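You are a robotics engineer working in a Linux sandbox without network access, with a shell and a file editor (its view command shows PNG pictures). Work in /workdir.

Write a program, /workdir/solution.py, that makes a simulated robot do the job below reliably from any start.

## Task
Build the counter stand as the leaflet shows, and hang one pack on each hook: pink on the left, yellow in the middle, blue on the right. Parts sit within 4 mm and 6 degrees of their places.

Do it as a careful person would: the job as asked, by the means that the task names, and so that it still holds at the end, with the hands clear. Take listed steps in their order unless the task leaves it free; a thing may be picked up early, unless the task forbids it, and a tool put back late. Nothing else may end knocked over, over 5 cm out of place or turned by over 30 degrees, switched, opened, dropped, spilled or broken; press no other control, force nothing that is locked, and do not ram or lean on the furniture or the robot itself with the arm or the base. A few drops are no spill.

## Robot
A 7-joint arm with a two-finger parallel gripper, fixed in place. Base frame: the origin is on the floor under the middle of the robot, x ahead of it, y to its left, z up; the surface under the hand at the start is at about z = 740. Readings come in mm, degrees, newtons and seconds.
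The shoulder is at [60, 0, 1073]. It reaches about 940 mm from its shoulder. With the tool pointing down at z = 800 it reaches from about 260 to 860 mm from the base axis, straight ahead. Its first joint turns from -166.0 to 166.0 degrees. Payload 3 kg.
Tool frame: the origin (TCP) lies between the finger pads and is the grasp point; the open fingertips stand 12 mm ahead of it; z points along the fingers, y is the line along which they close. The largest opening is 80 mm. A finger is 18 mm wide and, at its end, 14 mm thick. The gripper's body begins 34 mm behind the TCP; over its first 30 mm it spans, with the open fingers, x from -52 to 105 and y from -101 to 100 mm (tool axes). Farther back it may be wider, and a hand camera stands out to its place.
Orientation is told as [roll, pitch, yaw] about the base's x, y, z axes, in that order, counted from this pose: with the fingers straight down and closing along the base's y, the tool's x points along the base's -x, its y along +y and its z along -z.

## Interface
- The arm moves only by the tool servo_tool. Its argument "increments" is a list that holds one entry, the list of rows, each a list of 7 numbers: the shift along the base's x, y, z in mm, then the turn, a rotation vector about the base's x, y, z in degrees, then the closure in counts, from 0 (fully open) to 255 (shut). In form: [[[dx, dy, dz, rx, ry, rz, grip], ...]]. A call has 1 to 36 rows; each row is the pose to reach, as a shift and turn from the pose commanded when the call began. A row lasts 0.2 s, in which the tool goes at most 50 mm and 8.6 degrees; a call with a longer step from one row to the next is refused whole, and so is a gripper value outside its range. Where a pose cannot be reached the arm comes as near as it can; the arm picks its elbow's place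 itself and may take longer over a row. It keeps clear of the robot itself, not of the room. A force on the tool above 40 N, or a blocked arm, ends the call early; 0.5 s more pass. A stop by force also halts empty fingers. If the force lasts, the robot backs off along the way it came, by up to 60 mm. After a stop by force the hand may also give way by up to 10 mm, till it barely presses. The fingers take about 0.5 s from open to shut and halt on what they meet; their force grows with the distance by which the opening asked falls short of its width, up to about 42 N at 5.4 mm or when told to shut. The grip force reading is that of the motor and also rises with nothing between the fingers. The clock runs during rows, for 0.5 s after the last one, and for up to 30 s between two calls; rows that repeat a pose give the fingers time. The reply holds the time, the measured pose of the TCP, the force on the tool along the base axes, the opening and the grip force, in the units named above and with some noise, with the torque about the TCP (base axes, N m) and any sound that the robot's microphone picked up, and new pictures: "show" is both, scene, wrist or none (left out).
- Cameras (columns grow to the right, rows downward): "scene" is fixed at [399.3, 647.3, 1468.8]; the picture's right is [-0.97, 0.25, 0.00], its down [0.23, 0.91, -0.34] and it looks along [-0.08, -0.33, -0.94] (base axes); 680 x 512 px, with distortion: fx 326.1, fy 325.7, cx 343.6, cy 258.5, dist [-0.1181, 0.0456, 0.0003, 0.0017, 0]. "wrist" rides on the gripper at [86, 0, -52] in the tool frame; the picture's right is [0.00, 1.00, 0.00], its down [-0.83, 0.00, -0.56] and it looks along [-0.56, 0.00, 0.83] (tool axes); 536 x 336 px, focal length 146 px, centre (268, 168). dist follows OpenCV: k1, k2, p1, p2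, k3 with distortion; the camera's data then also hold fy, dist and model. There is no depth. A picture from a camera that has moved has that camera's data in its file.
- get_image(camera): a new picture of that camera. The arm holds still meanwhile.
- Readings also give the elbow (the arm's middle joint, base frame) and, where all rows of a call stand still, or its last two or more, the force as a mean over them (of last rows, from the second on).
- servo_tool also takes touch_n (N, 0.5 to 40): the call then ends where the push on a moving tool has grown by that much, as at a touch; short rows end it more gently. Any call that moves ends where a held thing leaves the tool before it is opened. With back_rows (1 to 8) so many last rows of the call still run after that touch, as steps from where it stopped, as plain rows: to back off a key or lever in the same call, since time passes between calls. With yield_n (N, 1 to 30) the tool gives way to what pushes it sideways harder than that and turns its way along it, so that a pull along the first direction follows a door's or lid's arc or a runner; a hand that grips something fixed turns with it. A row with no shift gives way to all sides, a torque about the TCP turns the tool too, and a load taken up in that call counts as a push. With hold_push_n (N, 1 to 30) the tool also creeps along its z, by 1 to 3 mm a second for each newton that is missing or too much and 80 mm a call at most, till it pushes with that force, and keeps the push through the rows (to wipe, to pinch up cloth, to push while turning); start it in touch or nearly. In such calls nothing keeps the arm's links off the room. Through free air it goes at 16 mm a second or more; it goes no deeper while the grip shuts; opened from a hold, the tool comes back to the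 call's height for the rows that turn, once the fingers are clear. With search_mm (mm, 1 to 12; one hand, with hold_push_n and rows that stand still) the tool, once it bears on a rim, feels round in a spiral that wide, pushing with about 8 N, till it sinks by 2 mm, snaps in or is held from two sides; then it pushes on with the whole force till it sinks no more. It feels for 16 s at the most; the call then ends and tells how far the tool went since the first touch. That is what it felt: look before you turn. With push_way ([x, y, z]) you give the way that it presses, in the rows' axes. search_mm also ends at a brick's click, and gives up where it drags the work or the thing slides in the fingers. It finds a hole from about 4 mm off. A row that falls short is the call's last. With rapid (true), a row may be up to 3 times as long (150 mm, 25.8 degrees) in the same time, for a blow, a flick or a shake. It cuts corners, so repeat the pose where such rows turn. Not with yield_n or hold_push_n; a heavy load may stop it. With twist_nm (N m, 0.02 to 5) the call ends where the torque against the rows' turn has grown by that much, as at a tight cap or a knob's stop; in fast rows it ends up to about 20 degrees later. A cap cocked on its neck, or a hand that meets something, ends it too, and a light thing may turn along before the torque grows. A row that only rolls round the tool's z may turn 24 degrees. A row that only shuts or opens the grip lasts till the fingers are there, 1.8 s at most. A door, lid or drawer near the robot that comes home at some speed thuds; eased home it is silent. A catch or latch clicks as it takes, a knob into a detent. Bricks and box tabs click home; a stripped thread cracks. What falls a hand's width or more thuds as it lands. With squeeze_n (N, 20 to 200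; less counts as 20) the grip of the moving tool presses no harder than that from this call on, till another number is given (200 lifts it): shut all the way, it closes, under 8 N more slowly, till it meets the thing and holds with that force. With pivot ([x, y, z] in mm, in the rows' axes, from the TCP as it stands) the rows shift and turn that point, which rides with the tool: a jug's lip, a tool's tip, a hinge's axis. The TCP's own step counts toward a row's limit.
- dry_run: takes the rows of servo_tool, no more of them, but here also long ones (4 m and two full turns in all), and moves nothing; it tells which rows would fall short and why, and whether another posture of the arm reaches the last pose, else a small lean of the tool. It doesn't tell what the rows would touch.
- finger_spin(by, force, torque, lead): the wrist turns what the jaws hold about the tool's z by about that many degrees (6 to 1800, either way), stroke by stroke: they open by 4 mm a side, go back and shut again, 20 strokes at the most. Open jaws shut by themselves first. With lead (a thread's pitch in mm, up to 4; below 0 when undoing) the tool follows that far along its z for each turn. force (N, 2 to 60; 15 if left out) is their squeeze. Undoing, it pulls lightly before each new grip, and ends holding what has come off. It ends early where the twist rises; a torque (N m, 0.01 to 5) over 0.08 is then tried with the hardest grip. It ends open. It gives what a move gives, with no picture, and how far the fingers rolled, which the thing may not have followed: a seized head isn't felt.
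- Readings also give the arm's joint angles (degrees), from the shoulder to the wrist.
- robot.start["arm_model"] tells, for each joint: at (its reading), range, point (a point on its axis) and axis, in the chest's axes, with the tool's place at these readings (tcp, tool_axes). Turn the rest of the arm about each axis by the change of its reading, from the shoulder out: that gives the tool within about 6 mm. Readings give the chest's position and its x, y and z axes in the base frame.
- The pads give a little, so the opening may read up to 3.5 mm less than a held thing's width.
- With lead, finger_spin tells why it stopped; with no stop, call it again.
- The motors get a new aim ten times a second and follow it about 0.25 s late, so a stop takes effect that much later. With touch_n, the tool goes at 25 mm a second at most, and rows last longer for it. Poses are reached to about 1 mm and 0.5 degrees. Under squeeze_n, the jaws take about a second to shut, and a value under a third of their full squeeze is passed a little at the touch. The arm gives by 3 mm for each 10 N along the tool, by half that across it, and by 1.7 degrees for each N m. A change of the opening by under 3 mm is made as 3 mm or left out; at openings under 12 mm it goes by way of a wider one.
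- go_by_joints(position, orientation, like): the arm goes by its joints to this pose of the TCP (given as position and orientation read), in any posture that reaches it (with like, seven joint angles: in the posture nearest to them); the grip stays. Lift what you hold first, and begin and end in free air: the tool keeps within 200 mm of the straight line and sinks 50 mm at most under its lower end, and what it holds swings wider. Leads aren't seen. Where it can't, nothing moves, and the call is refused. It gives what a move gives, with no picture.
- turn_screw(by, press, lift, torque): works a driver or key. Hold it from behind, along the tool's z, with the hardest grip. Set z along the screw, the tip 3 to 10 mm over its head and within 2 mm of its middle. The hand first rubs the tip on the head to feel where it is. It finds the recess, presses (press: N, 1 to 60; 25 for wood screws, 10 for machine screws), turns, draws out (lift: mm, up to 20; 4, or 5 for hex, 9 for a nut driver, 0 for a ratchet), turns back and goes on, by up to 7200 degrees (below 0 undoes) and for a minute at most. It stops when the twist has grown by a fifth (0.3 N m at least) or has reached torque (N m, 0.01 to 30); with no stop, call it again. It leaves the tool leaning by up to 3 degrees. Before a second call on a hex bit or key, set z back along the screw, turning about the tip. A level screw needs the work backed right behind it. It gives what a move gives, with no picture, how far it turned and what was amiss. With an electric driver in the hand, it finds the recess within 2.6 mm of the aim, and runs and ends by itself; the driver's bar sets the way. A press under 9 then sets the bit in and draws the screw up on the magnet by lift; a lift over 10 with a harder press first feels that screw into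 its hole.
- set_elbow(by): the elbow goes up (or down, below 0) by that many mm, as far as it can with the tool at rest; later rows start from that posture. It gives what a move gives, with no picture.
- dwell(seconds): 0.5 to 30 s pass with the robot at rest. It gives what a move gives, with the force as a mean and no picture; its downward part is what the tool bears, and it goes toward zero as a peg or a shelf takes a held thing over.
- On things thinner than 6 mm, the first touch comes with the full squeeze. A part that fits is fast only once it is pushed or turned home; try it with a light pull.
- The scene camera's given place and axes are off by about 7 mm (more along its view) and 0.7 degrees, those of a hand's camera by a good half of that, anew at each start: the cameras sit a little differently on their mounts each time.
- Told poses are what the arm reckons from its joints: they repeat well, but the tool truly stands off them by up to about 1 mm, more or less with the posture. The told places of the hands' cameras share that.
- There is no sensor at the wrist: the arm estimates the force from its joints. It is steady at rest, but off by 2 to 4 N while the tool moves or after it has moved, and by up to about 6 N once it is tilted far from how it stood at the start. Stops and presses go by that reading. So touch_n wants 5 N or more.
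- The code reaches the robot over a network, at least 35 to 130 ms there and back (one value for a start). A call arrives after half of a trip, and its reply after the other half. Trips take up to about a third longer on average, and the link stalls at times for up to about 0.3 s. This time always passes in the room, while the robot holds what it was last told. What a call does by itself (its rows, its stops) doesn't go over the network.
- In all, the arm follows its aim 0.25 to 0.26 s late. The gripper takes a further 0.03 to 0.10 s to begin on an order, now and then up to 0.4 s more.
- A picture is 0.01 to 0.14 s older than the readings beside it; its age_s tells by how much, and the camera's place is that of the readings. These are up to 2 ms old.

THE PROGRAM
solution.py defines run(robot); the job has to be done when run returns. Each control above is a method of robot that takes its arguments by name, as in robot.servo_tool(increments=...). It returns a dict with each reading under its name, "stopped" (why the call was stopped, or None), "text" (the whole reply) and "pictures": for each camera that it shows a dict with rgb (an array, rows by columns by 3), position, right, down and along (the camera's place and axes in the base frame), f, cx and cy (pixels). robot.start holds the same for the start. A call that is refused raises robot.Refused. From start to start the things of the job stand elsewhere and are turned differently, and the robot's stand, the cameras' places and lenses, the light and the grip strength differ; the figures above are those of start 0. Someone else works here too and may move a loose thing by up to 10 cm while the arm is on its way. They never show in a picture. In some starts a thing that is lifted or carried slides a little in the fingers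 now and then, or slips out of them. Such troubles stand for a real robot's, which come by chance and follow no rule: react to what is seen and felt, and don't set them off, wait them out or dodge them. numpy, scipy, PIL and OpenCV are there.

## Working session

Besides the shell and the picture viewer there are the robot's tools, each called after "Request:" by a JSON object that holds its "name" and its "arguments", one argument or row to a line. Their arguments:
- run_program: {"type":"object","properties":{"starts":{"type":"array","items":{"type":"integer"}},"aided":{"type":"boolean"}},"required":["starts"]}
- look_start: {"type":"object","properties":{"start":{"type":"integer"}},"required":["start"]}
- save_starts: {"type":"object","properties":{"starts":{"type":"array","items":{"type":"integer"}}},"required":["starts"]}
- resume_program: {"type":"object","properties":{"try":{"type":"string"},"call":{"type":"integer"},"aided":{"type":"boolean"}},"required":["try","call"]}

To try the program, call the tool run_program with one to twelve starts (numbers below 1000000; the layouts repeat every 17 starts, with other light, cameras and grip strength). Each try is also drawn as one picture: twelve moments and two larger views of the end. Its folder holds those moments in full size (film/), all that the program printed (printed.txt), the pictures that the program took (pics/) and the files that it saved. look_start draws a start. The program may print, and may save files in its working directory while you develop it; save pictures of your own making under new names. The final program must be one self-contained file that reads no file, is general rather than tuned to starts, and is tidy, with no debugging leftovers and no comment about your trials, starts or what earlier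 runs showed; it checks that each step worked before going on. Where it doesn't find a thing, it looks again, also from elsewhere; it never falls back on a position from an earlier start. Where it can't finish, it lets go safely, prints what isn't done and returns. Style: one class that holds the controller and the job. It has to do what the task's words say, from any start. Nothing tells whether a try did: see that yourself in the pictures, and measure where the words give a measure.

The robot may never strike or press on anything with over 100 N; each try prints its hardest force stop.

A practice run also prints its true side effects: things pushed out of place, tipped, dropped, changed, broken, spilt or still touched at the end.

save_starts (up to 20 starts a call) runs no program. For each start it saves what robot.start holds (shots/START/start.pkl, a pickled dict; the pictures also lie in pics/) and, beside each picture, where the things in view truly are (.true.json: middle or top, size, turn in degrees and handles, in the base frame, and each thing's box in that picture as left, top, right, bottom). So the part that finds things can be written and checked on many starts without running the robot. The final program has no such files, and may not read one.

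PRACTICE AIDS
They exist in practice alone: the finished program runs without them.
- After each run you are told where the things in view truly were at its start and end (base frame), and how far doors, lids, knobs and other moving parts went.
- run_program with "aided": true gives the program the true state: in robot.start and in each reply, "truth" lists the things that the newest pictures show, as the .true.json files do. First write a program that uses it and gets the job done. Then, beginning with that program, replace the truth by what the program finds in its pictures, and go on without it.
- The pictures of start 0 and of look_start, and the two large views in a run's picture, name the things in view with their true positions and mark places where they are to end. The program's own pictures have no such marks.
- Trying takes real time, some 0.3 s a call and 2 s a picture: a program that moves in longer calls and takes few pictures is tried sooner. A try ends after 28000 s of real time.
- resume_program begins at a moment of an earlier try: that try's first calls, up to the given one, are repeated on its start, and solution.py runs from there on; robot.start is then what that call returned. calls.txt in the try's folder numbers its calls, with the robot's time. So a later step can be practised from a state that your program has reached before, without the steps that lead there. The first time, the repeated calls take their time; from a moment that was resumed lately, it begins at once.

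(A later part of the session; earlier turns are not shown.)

```bash
cd /workdir; cat src/e_job*
```

```text
    # ------------------------------------------------------------------ looking

    def _photo(self, camera="wrist"):
        return self._view(self.robot.get_image(camera=camera), camera)

    def _roomy(self, goals):
        """Whether the hand can stand freely at each of these poses."""
        opening = max(self.opening, self.reply["opening"])
        return self._clearance(goals[:, None], self._posture(goals), opening, CLUTTER)[:, 0] > 12

    def _look_from(self, goals):
        """Takes a picture from each of the poses that the hand can get to."""
        return [self._photo() for goal in goals[self._roomy(goals)] if self._travel(goal)]

    def _look_at(self, point, distance, count):
        """Takes pictures of a point from well spread sides, from farther off where there is no room."""
        pitches, yaws, scales = lattice((-20, 0, 20), range(0, 360, 30), (1, 1.3, 1.7)).T
        turns = stations(*((*point, pitch, yaw) for pitch, yaw in zip(pitches, yaws)))
        goals = turns @ shifts(-self.mount[:3, 3] - np.outer(scales * distance, SIGHT))
        sights, eyes = goals[:, :3, :3] @ SIGHT, (goals @ self.mount)[:, :3, 3]
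        covered = [any(hidden(np.array([point]) - 15 * sight, eye, other)[0] for other in self._others())
                   for sight, eye in zip(sights, eyes)]
        wrists = self._posture(goals)[:, 6]
        merits = np.where(self._roomy(goals), -scales - covered - np.abs(wrists) / 1000, -np.inf)
        chosen, novelty = [], np.ones(len(goals))
        for _ in range(count):
            chosen.append((merits + novelty + 0.1 * sights[:, 2]).argmax())
            novelty = np.minimum(novelty, norm(sights - sights[chosen[-1]], axis=1))
            merits[chosen[-1]] = -np.inf
        return self._look_from(goals[sorted(chosen, key=lambda k: wrists[k] * -self.reply["joint angles"][6])])

    def _rebase(self, base, views):
        """Makes the base's measured pose the origin of the stand's frame."""
        self.frame, base.pose = self.frame @ base.pose, np.eye(4)
        for view in views:
            self._aim(view)
            view.colours = None

    def _find_base(self):
        """Finds the base, calibrates the hand's camera on it, and gives the pictures taken for that."""
        self.frame, self.eye, self.hand_rim, self.things = pose(z=TABLE_HEIGHT), np.eye(4), 31, []
        if self.mishap:
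            self._run([pose(rz=-np.copysign(25, self.tool[1, 3])) @ self.tool], 30)
        self.things = self._find_standing("base", [self._photo("scene"), self._photo()], ((150, 950), (-800, 800)))
        if not self.things or self.things[0].score < 0.3:
            raise RuntimeError("the base was not found")
        base, kind, spread = self.things[0], KINDS["base"], (10, 10, 1, 0.005, 0.005, 2)
        base.pose = pose(*base.pose[:2, 3], rz=heading(base.pose))
        self._rebase(base, [])
        views = self._look_from(OVERVIEW if self.tool[1, 3] < 0 else OVERVIEW[::-1])
        if len(views) < 2:
            raise RuntimeError("the base is out of reach")
        white = self._shade(kind.marks[0][1], views)
        table = self._shade(BASE_RIM, views) / white
        self.white, self.table_tint = white / white[1], np.log(table / table[1])
        base.pose = self._climb(kind, base.pose, base.pose, (12, 12, 0, 0, 0, 2), views, self._layers(kind, views))[1]
        self._fit(base, views, base.pose, spread, (4, 3, 3, 2, 1.5, 1.5), calibrate=True)
        self.hand_rim = 7
        self._rebase(base, views)
        if self._match(base, views) < 0.3:
            raise RuntimeError("the base was not found")
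        views += self._look_from(BASE_VIEWS)
        self._fit(base, views, base.pose, spread, (4, 3, 2, 1.5, 1.5, 1), calibrate=True)
        self._rebase(base, views)
        return views

    def _survey(self):
        """Finds the base, the parts that stand ready, and where the table is bare."""
        views = self._find_base() + self._look_from(STOCK_VIEWS)
        for name, count in COUNTS.items():
            while count:
                found = [thing for thing in self._find_standing(name, views, TABLE, count) if thing.score > 0.38]
                if not found:
                    break
                count -= len(found)
                self.things += found
                for thing in found:
                    thing.sure = max(thing.score, self._match(thing, views) - 0.1) > 0.47 or name not in HANDLING
        self.things += [new_thing("holder", thing.pose, body=HOLDERS[thing.name])
                        for thing in self._others() if thing.name in HOLDERS]
        cells = lattice(*(np.arange(low, high, MAP_CELL) for low, high in TABLE), 0)[:, None]
        bare = np.max([self._share("table", cells, [view], [self._colours(view)]) for view in views], 0) > 0.5
        bare = np.pad(bare.reshape(self.room.shape)[1:-1, 1:-1].astype(np.uint8), 1)
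        self.room = MAP_CELL * cv2.distanceTransform(bare, cv2.DIST_L2, 3)
        self._list_missing()
        self.mishap = None

    def _list_missing(self):
        """Notes the parts that are still to be found."""
        for name in HANDLING:
            for _ in range(COUNTS[name] - sum(thing.name == name for thing in self.things)):
                self.things.append(new_thing(name, pose(*SEARCH_SPOTS[0], -POST_LENGTH)))
                self.things[-1].sure = False

    def _doubt(self, thing):
        """Marks a part as one that has to be found anew."""
        thing.sure = False
        for place in self.places:
            if place.thing is thing:
                place.thing = None

    def _measure(self, thing, views, spread, pivot=None, earlier=()):
        """Measures a part anew, doubts it if the views don't show it there, and tells whether they do."""
        before = thing.pose
        self._fit(thing, [*earlier, *views], middle_of(thing) if pivot is None else pivot, spread, (5, 3, 2, 1.5, 1.5))
        thing.views = [*earlier, *views]
        if self._match(thing, views) < LEAST_MATCH:
            thing.pose = before
            self._doubt(thing)
        return thing.sure

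    def _locate(self, thing):
        """Seeks a part where it was last and then all over the table, and looks closely at what may be it."""
        best, tried, last = None, [], thing.pose
        for spot in [middle_of(thing)[:2, 3], *SEARCH_SPOTS]:
            views = self._look_at((*spot, thing.shape.middle[2]), 300 + thing.shape.size[2] / 4, 3)
            for guess in self._find_fallen(thing.name, views, last)[:2]:
                middle = middle_of(guess)[:3, 3]
                if guess.score < 0.25 or any(norm(middle - point) < 20 for point in tried):
                    continue
                tried.append(middle)
                thing.pose = guess.pose
                close = self._look_at(middle, 150 + thing.shape.size.max() / 6, 4)
                for found in self._find_fallen(thing.name, close, guess.pose)[:1]:
                    best = found if not best or found.score > best.score else best
                if best and best.score > CLEAR_SCORE:
                    break
            if best and best.score > CLEAR_SCORE:
                break
        self.things = [other for other in self.things if other is not thing]
        if best and best.score > 0.38:
            best.astray = True
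            self.things.append(best)

    def _take_stock(self):
        """After a mishap checks all parts; finds those in doubt, and sees which places are filled."""
        if self.mishap:
            views = self._look_from(OVERVIEW if self.tool[1, 3] < 0 else OVERVIEW[::-1])
            for thing in self._others():
                if thing.name in HANDLING and self._match(thing, views) < LEAST_MATCH:
                    self._doubt(thing)
            self.mishap = None
        for thing in [thing for thing in self.things if not thing.sure]:
            self._locate(thing)
        for place in self.places:
            if not place.thing and all(support.thing for support in place.supports):
                place.thing = next((thing for thing in self._loose(place.name) if self._sits(thing, place)), None)

    # ------------------------------------------------------------------ choosing a move

    def _loose(self, name=None):
        """The known parts, of one kind or of all, that are not in a place."""
        return [thing for thing in self._others() if thing.name in HANDLING and name in (None, thing.name)
                and not any(place.thing is thing for place in self.places)]

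    def _efforts(self, thing, at, entry, grasps, roll=0):
        """What each grasp costs on a part at a pose (endless where there is no room), and the wrist's angle."""
        tools = at @ grasps.pose @ pose(rx=roll)
        costs, wrists = np.full(len(tools), np.inf), np.zeros(len(tools))
        able = (tools[:, 2, 2] < LEVEL) & (grasps.sink * roll == 0)
        if able.any():
            steps = interpolate([*around(at, entry), at], 26, 7) @ inv(at)
            paths = np.concatenate([steps @ tools[able, None],
                                    tools[able, None] @ interpolate([np.eye(4), BACK], 26, 7)[1:]], 1)
            joints = self._posture(paths[:, 0])
            gaps = self._clearance(paths, joints, opening_for(thing, grasps.width[able], roll), 0, thing).min(1)
            costs[able], wrists[able] = np.where(gaps > -1, cramp(gaps), np.inf), joints[:, 6]
        return costs, wrists

    def _takes(self, thing, grasps, wrists=0):
        """The ways to take a part as it lies, one for each grasp that has room."""
        ways = list(itertools.product(HANDLING[thing.name].rolls, (0, 180) if thing.kind.two_faced else (0,)))
        costs = []
        for roll, flip in ways:
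            at = thing.pose @ pose(rz=flip)
            efforts, turned = self._efforts(thing, at, [LIFT], grasps, roll)
            for snag in self.snags:
                offs = difference(snag, at @ grasps.pose @ pose(rx=roll))
                efforts += 10 * np.exp(-((offs / 16) ** 2).sum(1))
            costs.append(efforts + grasps.cost + abs(roll) / 2.5 + np.abs(turned - wrists) / 200)
        return [Record(thing=thing, index=k, grasp=grasps[k], cost=cost, roll=ways[way][0], flip=ways[way][1],
                       stop=None, frees=None)
                for k, (cost, way) in enumerate(zip(np.min(costs, 0), np.argmin(costs, 0))) if cost < np.inf]

    def _direct_move(self, thing, goal, usual=False):
        """The best move that brings a part straight into its place, or None."""
        grasps = HANDLING[thing.name].usual if usual else grasps_for(thing)
        efforts, wrists = self._efforts(thing, goal, HANDLING[thing.name].entry[:-1], grasps)
        able = efforts < np.inf
        moves = self._takes(thing, grasps[able], wrists[able]) if able.any() else []
        for move in moves:
            move.cost += efforts[able][move.index]
        return min(moves, key=lambda move: move.cost, default=None)

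    def _stops(self, thing, rests):
        """Poses in which a part can be set down on bare table or on an upright, with their costs."""
        spots = lattice(*(np.arange(low, high, 30) for low, high in TABLE), 0)
        stops = []
        for yaw in range(0, 360, 30):
            for rest in rests:
                poses = shifts(spots) @ pose(rz=yaw) @ rest
                room = self._room_at(transform(poses, thing.shape.points[::4])).min(1)
                costs = norm(spots[:, :2] - PARKING, axis=1) / 60 + np.maximum(50 - room, 0) / 10
                stops += [(poses[k], costs[k]) for k in np.argsort(costs + 1000 * (room < 20))[:2] if room[k] >= 20]
            stops += [(post.thing.pose @ pose(z=POST_LENGTH, rz=yaw) @ perch, 6)
                      for post in self.places[:2] if post.thing for perch in HANDLING[thing.name].perches]
        others = [other for other in self._others(thing) if other.name != "upright" or other.astray]
        return [(stop, cost) for stop, cost in stops
                if not any(overlap(Record(shape=thing.shape, pose=stop), other) for other in others)]

    def _stopover_move(self, thing, goal=None):
        """The best move that sets a part down so that it can go on to its goal, or at least be stood up; or None."""
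        way, grasps, best = HANDLING[thing.name], grasps_for(thing), None
        moves = sorted(self._takes(thing, grasps), key=lambda move: move.cost)[:40]
        onward = np.where(way.grasps.pose[:, 2, 2] < -0.6, 60, np.inf)
        if goal is None:
            onward[:len(way.usual)] = 0
        else:
            onward = np.minimum(onward, self._efforts(thing, goal, way.entry[:-1], way.grasps)[0])
        onward += way.grasps.cost
        for stop, cost in self._stops(thing, way.rests) if moves else ():
            costs = self._efforts(thing, stop, SET_DOWN[:-1], grasps[[move.index for move in moves]])[0]
            costs += [move.cost + cost for move in moves]
            if costs.min() < (best.cost if best else np.inf):
                later = np.argsort(onward + 1000 * ((stop @ way.grasps.pose)[:, 2, 2] > LEVEL))[:40]
                costs += (self._efforts(thing, stop, [LIFT], way.grasps[later])[0] + onward[later]).min()
            if costs.min() < (best.cost if best else np.inf):
                best = Record(**{**vars(moves[costs.argmin()]), "cost": costs.min(), "stop": stop})
        return best

    def _clearing_move(self, thing, goal):
        """The move that sets aside a loose neighbour which keeps a part from its goal, or None."""
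        points = np.vstack([transform(at, thing.shape.points) for at in (thing.pose, goal)])
        neighbours = sorted((other for other in self._loose() if other is not thing), key=lambda other: norm(
            points[:, None] - transform(other.pose, other.shape.points[::3]), axis=2).min())
        for neighbour in neighbours[:3]:
            things, self.things = self.things, [other for other in self.things if other is not neighbour]
            freed = self._direct_move(thing, goal) or self._stopover_move(thing, goal)
            self.things = things
            move = freed and self._stopover_move(neighbour)
            if move:
                move.frees = thing
                return move
        return None

    def _choose(self, place):
        """The next move for a place.  Stray parts go first; hooks for the right side come from the right."""
        goal, loose = self._goal(place), self._loose(place.name)
        side = -1 if goal[1, 3] < -20 and place.name == "hook" else 1
        plans = partial(self._direct_move, usual=True), self._direct_move, self._stopover_move, self._clearing_move
        for astray, plan in itertools.product((True, False), plans):
            moves = [move for thing in loose if thing.astray == astray and (move := plan(thing, goal))]
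            if moves:
                return min(moves, key=lambda move: move.cost + side * norm(move.thing.pose[:2, 3]) / 80)
        place.tries += 2
        for thing in loose:
            self._doubt(thing)
        raise RuntimeError(f"no {place.name} can be taken")

    # ------------------------------------------------------------------ handling

    def _bring(self, goal):
        if not self._travel(goal):
            raise RuntimeError("there is no free way")

    def _take(self, move):
        """Looks at a part from just above, grips it and lifts it."""
        thing, grasp = move.thing, move.grasp
        thing.pose = thing.pose @ pose(rz=move.flip)
        rolled = grasp.pose @ pose(rx=move.roll)
        self.snags.append(thing.pose @ rolled)
        self.opening = opening_for(thing, grasp.width, move.roll)
        self._bring(thing.pose @ rolled @ BACK)
        spread = (3, 3, 3, 2, 2, 2) if thing.astray else (3, 3, 1, 0.5, 1, 2)
        if not self._measure(thing, [self._photo()], spread, earlier=thing.views):
            self.snags.pop()
            raise RuntimeError(f"the {thing.name} is no longer where it was")
        tool = thing.pose @ rolled
        if not (self._feel(tool @ pose(z=-40)) and self._feel(tool, 3)):
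            self._abandon(thing, f"the fingers met something on their way to the {thing.name}")
        if grasp.sink:
            self._feel(tool @ pose(z=grasp.sink), 1)
            self._run([self.tool @ pose(z=-0.4)], 1)
        self._set_opening(0, squeeze_n=20 if grasp.width > 30 else 200)
        if not max(0.4 * grasp.width, 0.95 * grasp.width - 3.5) < self.reply["opening"] < grasp.width + 2:
            self._set_opening(opening_for(thing, grasp.width, move.roll))
            self._abandon(thing, f"the fingers missed the {thing.name}")
        self.snags.pop()
        off = difference(np.eye(4), inv(self.tool) @ tool)
        self.held, self.held_width = thing, grasp.width
        self.grip = from_twist(off * (1, 0, 1, 0, 1, 0)) @ inv(grasp.pose)
        if not self._run([LIFT @ self.tool], 8, touch_n=25):
            self.snags.append(tool)
            self._run([tool], 4, touch_n=12)
            self._release()
            self._doubt(thing)
            raise RuntimeError(f"the {thing.name} did not come free")

    def _abandon(self, thing, reason):
        self._feel(self.tool @ BACK)
        self._doubt(thing)
        raise RuntimeError(reason)

    def _release(self):
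        """Opens the fingers and draws them back."""
        thing, self.held = self.held, None
        self._set_opening(opening_for(thing, self.held_width))
        self._feel(self.tool @ BACK, 8)

    def _gauge(self, view):
        """Measures how the part sits in the fingers; it may have slid down between them."""
        thing, tool = self.held, self.tool
        self.hand = Record(pose=tool, shape=shape(*[("clear", s) for s in hand_solids(self.held_width + 0.2)[:7]]))
        self._fit(thing, [view], tool, (0.01, 0.5, 0.01, 0.5, 0.01, 0.5), (3, 2, 1.5))
        way = tool[:3, :3] @ (-tool[2, 0], 0, 0.1 - tool[2, 2])
        way /= norm(way)
        starts, merits = shifts(np.outer(SLIDES, way)) @ thing.pose, []
        for thing.pose in starts:
            merits.append(self._agreement(thing, view, way))
        thing.pose = starts[np.argmax(merits * np.where(SLIDES < 2, 1, 0.9))]
        self._fit(thing, [view], tool, (1.5, 0.3, 0.7, 0.3, 1.5, 0.3))
        self.grip = inv(tool) @ thing.pose

    def _set_down(self, stop):
        """Lowers the held part till it touches, and lets go of it."""
        thing = self.held
        self._bring(around(stop, SET_DOWN)[0] @ inv(self.grip))
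        self._gauge(self._photo())
        above, near, below = around(stop, SET_DOWN) @ inv(self.grip)
        if self._feel(above) and self._feel(near):
            self._feel(below, 1)
        self._release()
        self._doubt(thing)

    def _unload(self):
        """Sets the held part down: in one of its rests if the grip allows, or else as it is held."""
        thing = self.held
        grasp = np.rec.array([(inv(self.grip), self.held_width, 0, 0)], GRASP)
        as_held = pose(*-middle_of(thing)[:2, 3], -transform(thing.pose, thing.shape.corners)[:, 2].min()) @ thing.pose
        for rests in (HANDLING[thing.name].rests, [as_held]):
            stops = [(cost + self._efforts(thing, stop, SET_DOWN[:-1], grasp)[0][0], stop)
                     for stop, cost in self._stops(thing, rests)]
            cost, stop = min(stops, key=lambda entry: entry[0], default=(np.inf, None))
            if cost < np.inf:
                return self._set_down(stop)
        self._let_go()

    def _let_go(self):
        """Lowers the held part onto whatever is under it."""
        thing = self.held
        self._feel(pose(z=-self.tool[2, 3]) @ self.tool, 3)
        self._release()
        self._doubt(thing)

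    def _enter(self, path, height):
        """Feels along the way into a place, and tells whether the part got below a height; if not, it backs out."""
        done = 0
        while done < len(path) - 1 and self._feel(path[done]):
            done += 1
        if done == len(path) - 1:
            self._feel(path[-1])
            if self.held.pose[2, 3] < height:
                return True
        self._run(path[:max(done, 1)][::-1], 8)
        return False

    def _put(self, place):
        """Brings the held part into its place, lets go and checks how it sits."""
        thing, way = self.held, HANDLING[place.name]
        self._bring(around(self._goal(place), way.entry)[0] @ inv(self.grip))
        for *nudge, slack in way.tries:
            view = self._photo()
            self._gauge(view)
            if len(place.supports) == 1:
                support = place.supports[0].thing
                if not self._measure(support, [view], (1, 1, 0.5, 0.3, 1, 0.5), earlier=support.views[-1:]):
                    raise RuntimeError(f"the {support.name} is no longer in its place")
            goal = self._goal(place)
            if self._enter(pose(*nudge) @ around(goal, way.entry) @ inv(self.grip), goal[2, 3] + slack):
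                break
        else:
            raise RuntimeError(f"the {thing.name} did not go into its place")
        self._release()
        thing.pose, thing.astray, place.thing = goal, False, thing
        self._check(place, [self._photo()], (2, 2, 1, 0.5, 2, 1))

    # ------------------------------------------------------------------ the job

    @staticmethod
    def _places():
        """The leaflet's steps in their order; a place's spot is given in the frame of what bears it."""
        def place(name, spot, *supports):
            places.append(Record(name=name, spot=np.array([spot], float), supports=supports, thing=None, tries=0))
            return places[-1]

        places = []
        posts = [place("upright", (0, side * POST_Y, SOCKET_FLOOR)) for side in SIDES]
        place("strip", (CHANNEL_X, 0, CHANNEL_FLOOR))
        for floor in CRADLE_FLOORS:
            bar = place("bar", (CRADLE_X, 0, floor), *posts)
            hooks = {colour: place("hook", (0, NOTCHES[colour], NOTCH_FLOOR), bar)
                     for colour in ("blue", "pink", "yellow")}
            for colour, hook in hooks.items():
                place(colour, (PACK_X, 0, ARM_TOP), hook)
        place("header", (0, 0, SLOT_FLOOR - HEADER_TAB), *posts)
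        return places

    @staticmethod
    def _goal(place):
        """The pose in which a part belongs, by the measured poses of what bears it."""
        bearers = [support.thing.pose for support in place.supports] or [np.eye(4)]
        points = transform(np.array(bearers), place.spot)[:, 0]
        if len(bearers) == 2:
            dx, dy, _ = points[0] - points[1]
            return pose(*points.mean(0), rz=np.degrees(np.arctan2(-dx, dy)))
        return pose(*points[0]) @ pose(z=-HOLE[1] if place.name in NOTCHES else 0)

    def _sits(self, thing, place):
        """Whether a part is in a place; a pack may hang anywhere along its hook."""
        if thing.kind.two_faced and thing.pose[0, 0] < 0:
            thing.pose = thing.pose @ pose(rz=180)
        anchor, limits = (pose(z=HOLE[1]), (24, 7, 4.5, 12, 12, 25)) if place.name in NOTCHES else (
            shifts(thing.shape.middle), (3.5, 3.5, 3.5, 6, 8, 6))
        return (np.abs(difference(self._goal(place) @ anchor, thing.pose @ anchor)) < limits).all()

    def _check(self, place, views, spread, pivot=None):
        """Measures the part in a place, and doubts it unless it sits there."""
        thing = place.thing
        if self._measure(thing, views, spread, pivot) and not self._sits(thing, place):
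            self._doubt(thing)

    def _measure_posts(self, posts):
        views = self._look_from(POST_VIEWS)
        for post in posts:
            post.thing.pose = self._goal(post)
            self._check(post, views, (0.4, 0.4, 0.5, 0.5, 0.5, 0.7), post.thing.pose @ pose(z=15))
        if not all(post.thing for post in posts):
            raise RuntimeError("an upright is not in its socket")

    def _free_hemmed_bar(self):
        """Sets a bar aside if the uprights would later stand in the way of taking it."""
        self._take_stock()
        bars, grasps = self._loose("bar"), HANDLING["bar"].usual
        costs, things = [], self.things
        for self.things in (things + [new_thing("upright", self._goal(post)) for post in self.places[:2]], things):
            costs.append([min((move.cost for move in self._takes(bar, grasps)), default=50) for bar in bars])
        for bar, after, before in zip(bars, *costs):
            if (after > before + 2 or bar.pose[0, 3] > 0) and (move := self._stopover_move(bar)):
                self._take(move)
                self._set_down(move.stop)
                self._take_stock()

    def _advance(self):
        """Makes one move for the first place that is open; with none left, inspects the whole stand."""
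        if self.held:
            self._unload()
        self._take_stock()
        place = next((place for place in self.places if not place.thing and place.tries < TRIES
                      and all(support.thing for support in place.supports)), None)
        if place is None:
            return self._inspect()
        place.tries += 1
        if not self._loose(place.name):
            place.tries += 3
            return self._list_missing()
        if len(place.supports) == 2:
            self._measure_posts(place.supports)
        move = self._choose(place)
        self._take(move)
        if move.frees:
            self._doubt(move.frees)
        return self._put(place) if move.stop is None else self._set_down(move.stop)

    def _inspect(self):
        views = self._look_from(FRONT_VIEWS)
        for place in self.places:
            if place.thing and all(support.thing for support in place.supports):
                spread = (8, 3, 1, 3, 3, 5) if place.name in NOTCHES else (1, 2, 1, 0.5, 1, 0.5)
                self._check(place, views, spread)
        self.inspected = all(thing.sure for thing in self.things)

    def _attempt(self, step):
        """Runs a step, and tells whether it went through."""
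        try:
            step()
        except (RuntimeError, self.robot.Refused) as mishap:
            self.mishap = str(mishap)
            return False
        return True

    def build(self):
        if any(self._attempt(self._survey) for _ in range(5)):
            self._attempt(self._free_hemmed_bar)
            for _ in range(MOVES):
                if self._attempt(self._advance) and self.inspected:
                    break
            if self.held and not self._attempt(self._unload) and self.held:
                self._attempt(self._let_go)
            if not self.inspected:
                self._attempt(partial(self._bring, HOME))
        left = [place.name + " pack" * (place.name in NOTCHES) for place in self.places if not place.thing]
        print(f"Not done: {', '.join(left)}." if left else "The stand is built and the packs hang on their hooks.")


def run(robot):
    StandBuilder(robot).build()
```

```bash
cd /workdir; cat src/c_vision*
```

```text
    # ------------------------------------------------------------------ pictures

    def _view(self, reply, camera="wrist"):
        """A picture with its camera's told pose in the robot's frame."""
        picture = reply["pictures"][camera]
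        told = np.eye(4)
        axes = np.column_stack([picture[name] for name in ("right", "down", "along")])
        told[:3, :3] = Rotation.from_matrix(axes).as_matrix()
        told[:3, 3] = picture["position"]
        tool = self._tool_in_robot(self.reply)
        if camera == "wrist":
            self.mount = inv(tool) @ told if self.mount is None else self.mount
            told = tool @ self.mount
        view = Record(rgb=np.asarray(picture["rgb"]), told=told, on_hand=camera == "wrist", colours=None,
                      focal=np.array([picture["f"], picture.get("fy", picture["f"])]),
                      centre=np.array([picture["cx"], picture["cy"]]) - 0.5, dist=picture.get("dist"),
                      tool=tool, opening=self.reply["opening"])
        self._aim(view)
        return view

    def _aim(self, view):
        """Sets a view's pose in the stand's frame and blanks what the hand covers in it."""
        view.pose = inv(self.frame) @ view.told @ (self.eye if view.on_hand else np.eye(4))
        view.blank = np.zeros(view.rgb.shape[:2], np.uint8)
        if view.on_hand:
            tool = inv(self.frame) @ view.tool
            for corners in hand_solids(view.opening)[:7]:
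                self._paint(view.blank, view, transform(tool, corners))
            view.blank = cv2.dilate(view.blank, np.ones((self.hand_rim, self.hand_rim), np.uint8))

    @staticmethod
    def _project(view, points):
        """The pixels of points, and whether they fall into the picture."""
        local = (points - view.pose[:3, 3]) @ view.pose[:3, :3]
        flat = local[..., :2] / np.maximum(local[..., 2:], 1)
        seen = local[..., 2] > 12
        if view.dist is not None:
            k1, k2, p1, p2, k3 = view.dist
            x, y = flat[..., 0], flat[..., 1]
            r2 = x * x + y * y
            gain = 1 + r2 * (k1 + r2 * (k2 + r2 * k3))
            flat = np.stack([x * gain + 2 * p1 * x * y + p2 * (r2 + 2 * x * x),
                             y * gain + 2 * p2 * x * y + p1 * (r2 + 2 * y * y)], -1)
            seen &= r2 < 3
        pixels = flat * view.focal + view.centre
        height, width = view.rgb.shape[:2]
        u, v = pixels[..., 0], pixels[..., 1]
        return pixels, seen & (u > 2) & (u < width - 3) & (v > 2) & (v < height - 3)

    def _paint(self, mask, view, corners, value=1):
        if ((corners - view.pose[:3, 3]) @ view.pose[:3, 2]).min() > 5:
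            pixels = np.clip(self._project(view, corners)[0], -5000, 5000)
            cv2.fillConvexPoly(mask, cv2.convexHull(np.round(pixels).astype(np.int32)), value)

    def _shade(self, points, views):
        """The median colour in which the views show these points."""
        shades = []
        for view in views:
            pixels, seen = self._project(view, points)
            shades.extend(view.rgb[tuple(pixels[seen, ::-1].astype(int).T)])
        return (np.median(shades, 0) + 4).astype(np.float32)

    def _colours(self, view):
        """How much each pixel looks like each of the colours that matter."""
        if view.colours is None:
            smooth = cv2.GaussianBlur(view.rgb.astype(np.float32), (0, 0), 0.6)
            level = (smooth + 4) / (self.white if view.on_hand else np.ones(3, np.float32))
            red, blue = np.log(level[..., 0] / level[..., 1]), np.log(level[..., 2] / level[..., 1])
            light = level.max(2) / np.percentile(level.max(2)[view.blank == 0], 80)
            tint = np.hypot(red, 0.7 * blue)
            table = ramp(np.hypot(red - self.table_tint[0], blue - self.table_tint[2]) / norm(self.table_tint), 0.6, 0.35)
            view.colours = {
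                "table": table,
                "bright": ramp(level.min(2), 0, np.percentile(level.min(2), 99)) * ramp(tint, 0.6, 0.15),
                "white": ramp(tint, 0.26, 0.15) * ramp(light, 0.5, 0.8) * (1 - table),
                "dark": ramp(tint, 0.3, 0.18) * ramp(light, 0.68, 0.45),
                "orange": ramp(red, 0.34, 0.5) * ramp(blue, -0.05, -0.2),
                "purple": ramp(red, 0.05, 0.18) * ramp(blue - red, 0, 0.15),
                "yellow": ramp(-blue - 1.5 * np.maximum(red, 0), 0.2, 0.5),
                "pink": ramp(red, 0.08, 0.22) * ramp(blue, -0.12, 0) * ramp(red - blue, 0, 0.1),
                "blue": ramp(blue, 0.08, 0.17) * ramp(red, -0.04, -0.13) * ramp(light, 0.3, 0.45) * (1 - table),
            }
        return view.colours

    def _others(self, thing=None):
        """The things whose places are known, but for one."""
        return [other for other in self.things if other.sure and other is not thing]

    def _layers(self, kind, views, others=()):
        """The colour maps that a kind's marks read, less what the hand and known things account for."""
        layers = []
        for view in views:
            layers.append({})
            for colour in {mark[0] for mark in kind.marks} | set(kind.shape.colours):
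                known = np.zeros_like(view.blank)
                for thing in others:
                    for shade, corners in thing.shape.solids:
                        if shade == colour:
                            self._paint(known, view, transform(thing.pose, corners))
                blank = view.blank | cv2.dilate(known, np.ones((3, 3), np.uint8))
                layers[-1][colour] = np.where(blank, -1, self._colours(view)[colour])
        return layers

    def _share(self, colour, points, views, layers):
        """The mean of a colour over groups of points and the views that show them, near ones first."""
        total, count = 0, 0.08 * points.shape[-2]
        for view, layer in zip(views, layers):
            pixels, seen = self._project(view, points)
            pixels = np.where(seen[..., None], pixels + 0.5, 0).astype(int)
            values = layer[colour][pixels[..., 1], pixels[..., 0]]
            nearness = (2.5 * view.focal[0] / norm(points[..., :1, :] - view.pose[:3, 3], axis=-1)) ** 2 * seen
            total = total + (nearness * np.maximum(values, 0)).sum(-1)
            count = count + (nearness * np.where(values < 0, 0.4, 1)).sum(-1)
        return total / count

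    def _support(self, kind, poses, views, layers):
        """How well the colours bear out a thing at each of these poses, up to about 1."""
        scores = []
        for batch in np.array_split(poses, 1 + len(poses) // 5000):
            sunk = -(batch[:, 2, :3] @ kind.shape.corners.T).min(1) - batch[:, 2, 3]
            scores.append(sum(weight * self._share(colour, transform(batch, points), views, layers)
                              for colour, points, weight in kind.marks) - np.maximum(sunk - 2, 0) / 40)
        return np.concatenate(scores)

    def _climb(self, kind, start, pivot, spread, views, layers):
        """Improves a pose by its colours, with random steps in the frame of a pivot."""
        mean, spread = np.zeros(6), np.array(spread, float)
        scale = spread + 1e-6
        for _ in range(7):
            steps = mean + spread * self.random.standard_normal((200, 6))
            scores = self._support(kind, pivot @ from_twist(steps) @ inv(pivot) @ start, views, layers)
            best = steps[np.argsort(0.002 * ((steps / scale) ** 2).sum(1) - scores)[:25]]
            mean, spread = best.mean(0), 0.7 * best.std(0) + 0.3 * spread
        found = pivot @ from_twist(mean) @ inv(pivot) @ start
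        return self._support(kind, found[None], views, layers)[0], found

    def _contrast(self, thing, views, layers):
        """How much more of its colours lie inside a thing's outline than around it, up to 1."""
        colours = thing.shape.colours
        sums = np.zeros((len(colours), 2, 2))
        for view, layer in zip(views, layers):
            labels = np.zeros_like(view.blank)
            for shade, corners in thing.shape.solids:
                self._paint(labels, view, transform(thing.pose, corners), (*colours, "clear").index(shade) + 1)
            for k, colour in enumerate(colours):
                inside = (labels == k + 1).astype(np.uint8)
                wide, close = (cv2.dilate(inside, np.ones((size, size), np.uint8)) for size in (9, 3))
                for side, region in enumerate((inside > 0, (wide > close) & (labels <= len(colours)))):
                    values = layer[colour][region]
                    sums[k, side] += values[values > 0].sum(), (values >= 0).sum() + 0.3 * (values < 0).sum()
        means = sums[..., 0] / (sums[..., 1] + 10)
        return float(np.mean(means[:, 0] - means[:, 1]))

    def _standing_seeds(self, kind, views, layers, area):
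        """Poses in which a thing may stand ready within an area."""
        key = transform(kind.rest, np.array([kind.key], float))[0]
        spots = lattice(*(np.arange(low, high, kind.cell) for low, high in area), key[2])
        shares = self._share(kind.marks[0][0], spots[:, None], views, layers)
        spots, shares = spots[shares > 0.2], shares[shares > 0.2]
        ring = 8 * kind.cell * lattice(SIDES, SIDES, 0)
        order = np.argsort(0.7 * self._share(kind.marks[0][0], spots[:, None] + ring, views, layers) - shares)
        turns = np.array([pose(rz=yaw) @ pose(*-key) @ kind.rest for yaw in range(0, 360, 6)])
        return (shifts(spots[order[:6000 // len(views)]])[:, None] @ turns).reshape(-1, 4, 4)

    def _cloud(self, colour, views, layers):
        """Points over the table that show a colour from all sides; large patches don't crowd out small ones."""
        points = []
        for view, layer in zip(views, layers):
            patches = (layer[colour] > 0.5).astype(np.float32)
            odds = (patches / (cv2.blur(patches, (31, 31)) + 0.05)).ravel().astype(float) + 1e-9
            rows, columns = np.unravel_index(self.random.choice(odds.size, 12000, p=odds / odds.sum()), patches.shape)
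            rays = np.c_[(np.c_[columns, rows] - view.centre) / view.focal, np.ones(len(rows))] @ view.pose[:3, :3].T
            drops = view.pose[2, 3] - 320 * self.random.random(len(rays)) ** 3
            points.append(view.pose[:3, 3] + rays * (drops / np.maximum(-rays[:, 2], 0.01))[:, None])
        points = np.concatenate(points)
        points = points[((points[:, :2] > TABLE[:, 0]) & (points[:, :2] < TABLE[:, 1])).all(1)]
        shares = self._share(colour, points[:, None], views, layers)
        witnesses = sum(self._project(view, points)[1] for view in views)
        odds = np.where(witnesses > 1, shares ** 5, 0) + 1e-12
        return points[self.random.choice(len(points), 1200, p=odds / odds.sum())]

    def _fallen_seeds(self, kind, views, layers):
        """Poses of any tilt that bring pairs of a thing's marks onto pairs of points of their colour."""
        seeds = []
        for colour in kind.shape.colours:
            marks = np.vstack([points for shade, points, weight in kind.marks if shade == colour and weight > 0])
            cloud = self._cloud(colour, views, layers)
            own, seen = (points[self.random.integers(len(points), size=(2, 600000))] for points in (marks, cloud))
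            spans = norm(own[0] - own[1], axis=1), norm(seen[0] - seen[1], axis=1)
            pairs = np.flatnonzero((np.abs(spans[0] - spans[1]) < 3) & (spans[0] > kind.shape.size.max() / 4))[:12000]
            ups = QUARTER_TURNS[self.random.integers(24, size=len(pairs)), :3, 2]
            ups = ups + self.random.standard_normal(ups.shape) * self.random.choice((0.02, 0.5), (len(ups), 1))
            seeds.append(from_lines(*seen[:, pairs], (1e-6, 0, 1)) @ inv(from_lines(*own[:, pairs], ups)))
        return np.concatenate(seeds)

    def _refine(self, name, seeds, count, spread, views, layers):
        """Things fitted from the best supported of the seeds that differ."""
        kind, others, guesses = KINDS[name], self._others(), []
        if not len(seeds):
            return guesses
        scores = self._support(kind, seeds, views, layers)
        pivots = seeds @ shifts(kind.shape.middle)
        while len(guesses) < count and scores.max() > 0.15:
            best = scores.argmax()
            support, found = self._climb(kind, seeds[best], pivots[best], spread, views, layers)
            thing = new_thing(name, found, views)
            self._fit(thing, views, middle_of(thing), np.add(spread, 0.3))
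            thing.score = (support + self._match(thing, views) + 2 * self._contrast(thing, views, layers)) / 4
            if all(overlap(thing, other) < 0.7 for other in others if other.name == name):
                guesses.append(thing)
            likeness = (seeds[:, :3, :3] * seeds[best, :3, :3]).sum(1)
            if kind.two_faced:
                likeness[:, :2] = np.abs(likeness[:, :2])
            scores[(likeness.sum(1) > 2.7) & (norm(pivots - pivots[best], axis=(1, 2)) < 5 * kind.cell)] = -1
            scores -= 0.01
        return guesses

    @staticmethod
    def _best_apart(guesses):
        """The guesses in the order of their scores, less those that overlap a better one."""
        found = []
        for thing in sorted(guesses, key=lambda guess: -guess.score):
            if all(overlap(thing, other) < 0.25 for other in found):
                found.append(thing)
        return found

    def _find_standing(self, name, views, area, count=1):
        """The likeliest things of a kind that stand ready and are not known yet."""
        layers = self._layers(KINDS[name], views, self._others())
        seeds = self._standing_seeds(KINDS[name], views, layers, area)
        spread = SPREADS.get(name, (3, 3, 1, 0, 0, 4))
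        return self._best_apart(self._refine(name, seeds, 3 * count + 2, spread, views, layers))[:count]

    def _find_fallen(self, name, views, hint):
        """The likeliest things of a kind that lie or lean in any way and are not known yet."""
        if len(views) < 2:
            return []
        kind = KINDS[name]
        layers = self._layers(kind, views, self._others())
        levers = np.sqrt((kind.shape.size ** 2).sum() - kind.shape.size ** 2) / 2
        spread = np.r_[5, 5, 5, np.minimum(np.degrees(7 / levers), 14)]
        guesses = self._refine(name, hint[None], 1, spread / 3, views, layers)
        guesses += self._refine(name, self._fallen_seeds(kind, views, layers), 8, spread, views, layers)
        for best in self._best_apart(guesses)[:1]:
            turned = middle_of(best) @ QUARTER_TURNS @ shifts(-kind.shape.middle)
            guesses += self._refine(name, turned, 8, spread, views, layers)
        for thing in guesses if name in ("strip", "header") else ():
            both = np.array([thing.pose, middle_of(thing) @ pose(rx=180) @ shifts(-kind.shape.middle)])
            thing.pose = both[self._support(kind, both, views, layers).argmax()]
        return self._best_apart(guesses)

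    # ------------------------------------------------------------------ edges

    def _outline(self, thing, view):
        """Those of a thing's edge points that a view shows, and the edges' normals in the picture."""
        points = transform(thing.pose, thing.shape.points)
        pixels, seen = self._project(view, points)
        ahead = self._project(view, points + 0.5 * thing.shape.ways @ thing.pose[:3, :3].T)[0] - pixels
        index = np.flatnonzero(seen & (norm(ahead, axis=1) > 0.08))
        if thing is not self.held:
            index = index[view.blank[pixels[index, 1].astype(int), pixels[index, 0].astype(int)] == 0]
        for body in (thing, *([self.hand] if thing is self.held else self._others(thing))):
            index = index[~hidden(points[index], view.pose[:3, 3], body)]
        normals = ahead[index, ::-1] * (-1, 1) / norm(ahead[index], axis=1, keepdims=True)
        return index, pixels[index], normals

    @staticmethod
    def _edges(view, pixels, normals, reach):
        """How far along each normal the nearest clear edge lies, and how strong it is."""
        offsets = np.arange(-reach - 1.5, reach + 1.51, 0.5)
        image, profile = view.rgb.astype(np.float32), 0
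        for side in (-1, 0, 1):
            line = pixels[:, None] + offsets[:, None] * normals[:, None] + side * normals[:, None, ::-1] * (-1, 1)
            profile = profile + cv2.remap(image, line.astype(np.float32), None, cv2.INTER_CUBIC,
                                          borderMode=cv2.BORDER_REPLICATE) / 3
        slope = norm(profile[:, 2:] - profile[:, :-2], axis=2)
        before, at, after, offsets = slope[:, :-2], slope[:, 1:-1], slope[:, 2:], offsets[2:-2]
        merit = ((at >= before) & (at > after) & (at > 4)) * np.sqrt(at) * np.exp(-(offsets / reach) ** 2)
        peak = np.arange(len(merit)), merit.argmax(1)
        before, at, after = before[peak], at[peak], after[peak]
        fine = np.clip(0.5 * (before - after) / (before - 2 * at + after - 1e-9), -1, 1)
        return offsets[peak[1]] + 0.5 * fine, at * (merit[peak] > 0)

    def _match(self, thing, views):
        """The share of a thing's edges that the views show in its colours; a half if it is out of sight."""
        hits = {colour: [0.5] * 6 for colour in thing.shape.colours}
        for view in views:
            index, pixels, normals = self._outline(thing, view)
            if len(index):
                offsets, strengths = self._edges(view, pixels, normals, 1.5)
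                spots = tuple(np.round(pixels[:, ::-1]).astype(int).T)
                for colour in hits:
                    own = cv2.dilate(self._colours(view)[colour], np.ones((5, 5), np.uint8))[spots]
                    hits[colour].extend((own * (np.abs(offsets) < 0.9) * (strengths > 0))[thing.shape.shades[index] == colour])
        return np.mean([np.mean(values) for values in hits.values()])

    def _agreement(self, thing, view, way):
        """How clearly a view shows those of a thing's edges that tell how far it lies along a way."""
        index, pixels, normals = self._outline(thing, view)
        if not len(index):
            return 0
        flow = self._project(view, transform(thing.pose, thing.shape.points[index]) + way)[0] - pixels
        weights = np.minimum(np.abs((flow * normals).sum(1)), 1.5)
        weights[thing.shape.shades[index] == "clear"] *= 0.3
        offsets, strengths = self._edges(view, pixels, normals, 2.5)
        return np.average(np.minimum(strengths / 60, 1) * np.exp(-(offsets / 1.3) ** 2), weights=weights + 1e-9)

    def _fit(self, thing, views, pivot, spread, reaches=(3, 2, 1.5, 1.5), calibrate=False):
        """Moves a thing's pose onto the edges in the views.

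        The spread says how far the thing may be off in the pivot's frame.  To calibrate is to
        correct the place of the hand's camera along with it.
        """
        start, eye, state = inv(pivot) @ thing.pose, self.eye, np.zeros(12)
        stiffness = np.r_[spread, [8, 8, 8, 1, 1, 1] if calibrate else np.full(6, 1e-3)] ** -2.0
        for reach in reaches:
            rows, misses, weights = [], [], []
            for view in views:
                index, pixels, normals = self._outline(thing, view)
                if not len(index):
                    continue
                offsets, strengths = self._edges(view, pixels, normals, reach)
                points = transform(thing.pose, thing.shape.points[index])
                local = transform(inv(view.pose), points)
                pull = normals * view.focal / local[:, 2:]
                pull = np.c_[pull, -(pull * local[:, :2]).sum(1) / local[:, 2]]
                push = pull @ view.pose[:3, :3].T @ pivot[:3, :3]
                lever = transform(inv(pivot), points) - state[:3]
                rows.append(np.c_[push, np.radians(np.cross(lever, push)), -pull, -np.radians(np.cross(local, pull))])
                misses.append(offsets)
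                weights.append(np.minimum(strengths / 25, 1))
            if not rows:
                return
            rows, misses, weights = map(np.concatenate, (rows, misses, weights))
            step = np.zeros(12)
            for _ in range(8):
                trust = weights / (1 + (4 * (misses - rows @ step) / reach) ** 2)
                step = np.linalg.solve(rows.T @ (rows * trust[:, None]) + np.diag(stiffness),
                                       rows.T @ (trust * misses) - stiffness * state)
            state += step
            thing.pose = pivot @ from_twist(state[:6]) @ start
            if calibrate:
                self.eye = eye @ from_twist(state[6:])
                for view in views:
                    self._aim(view)
```

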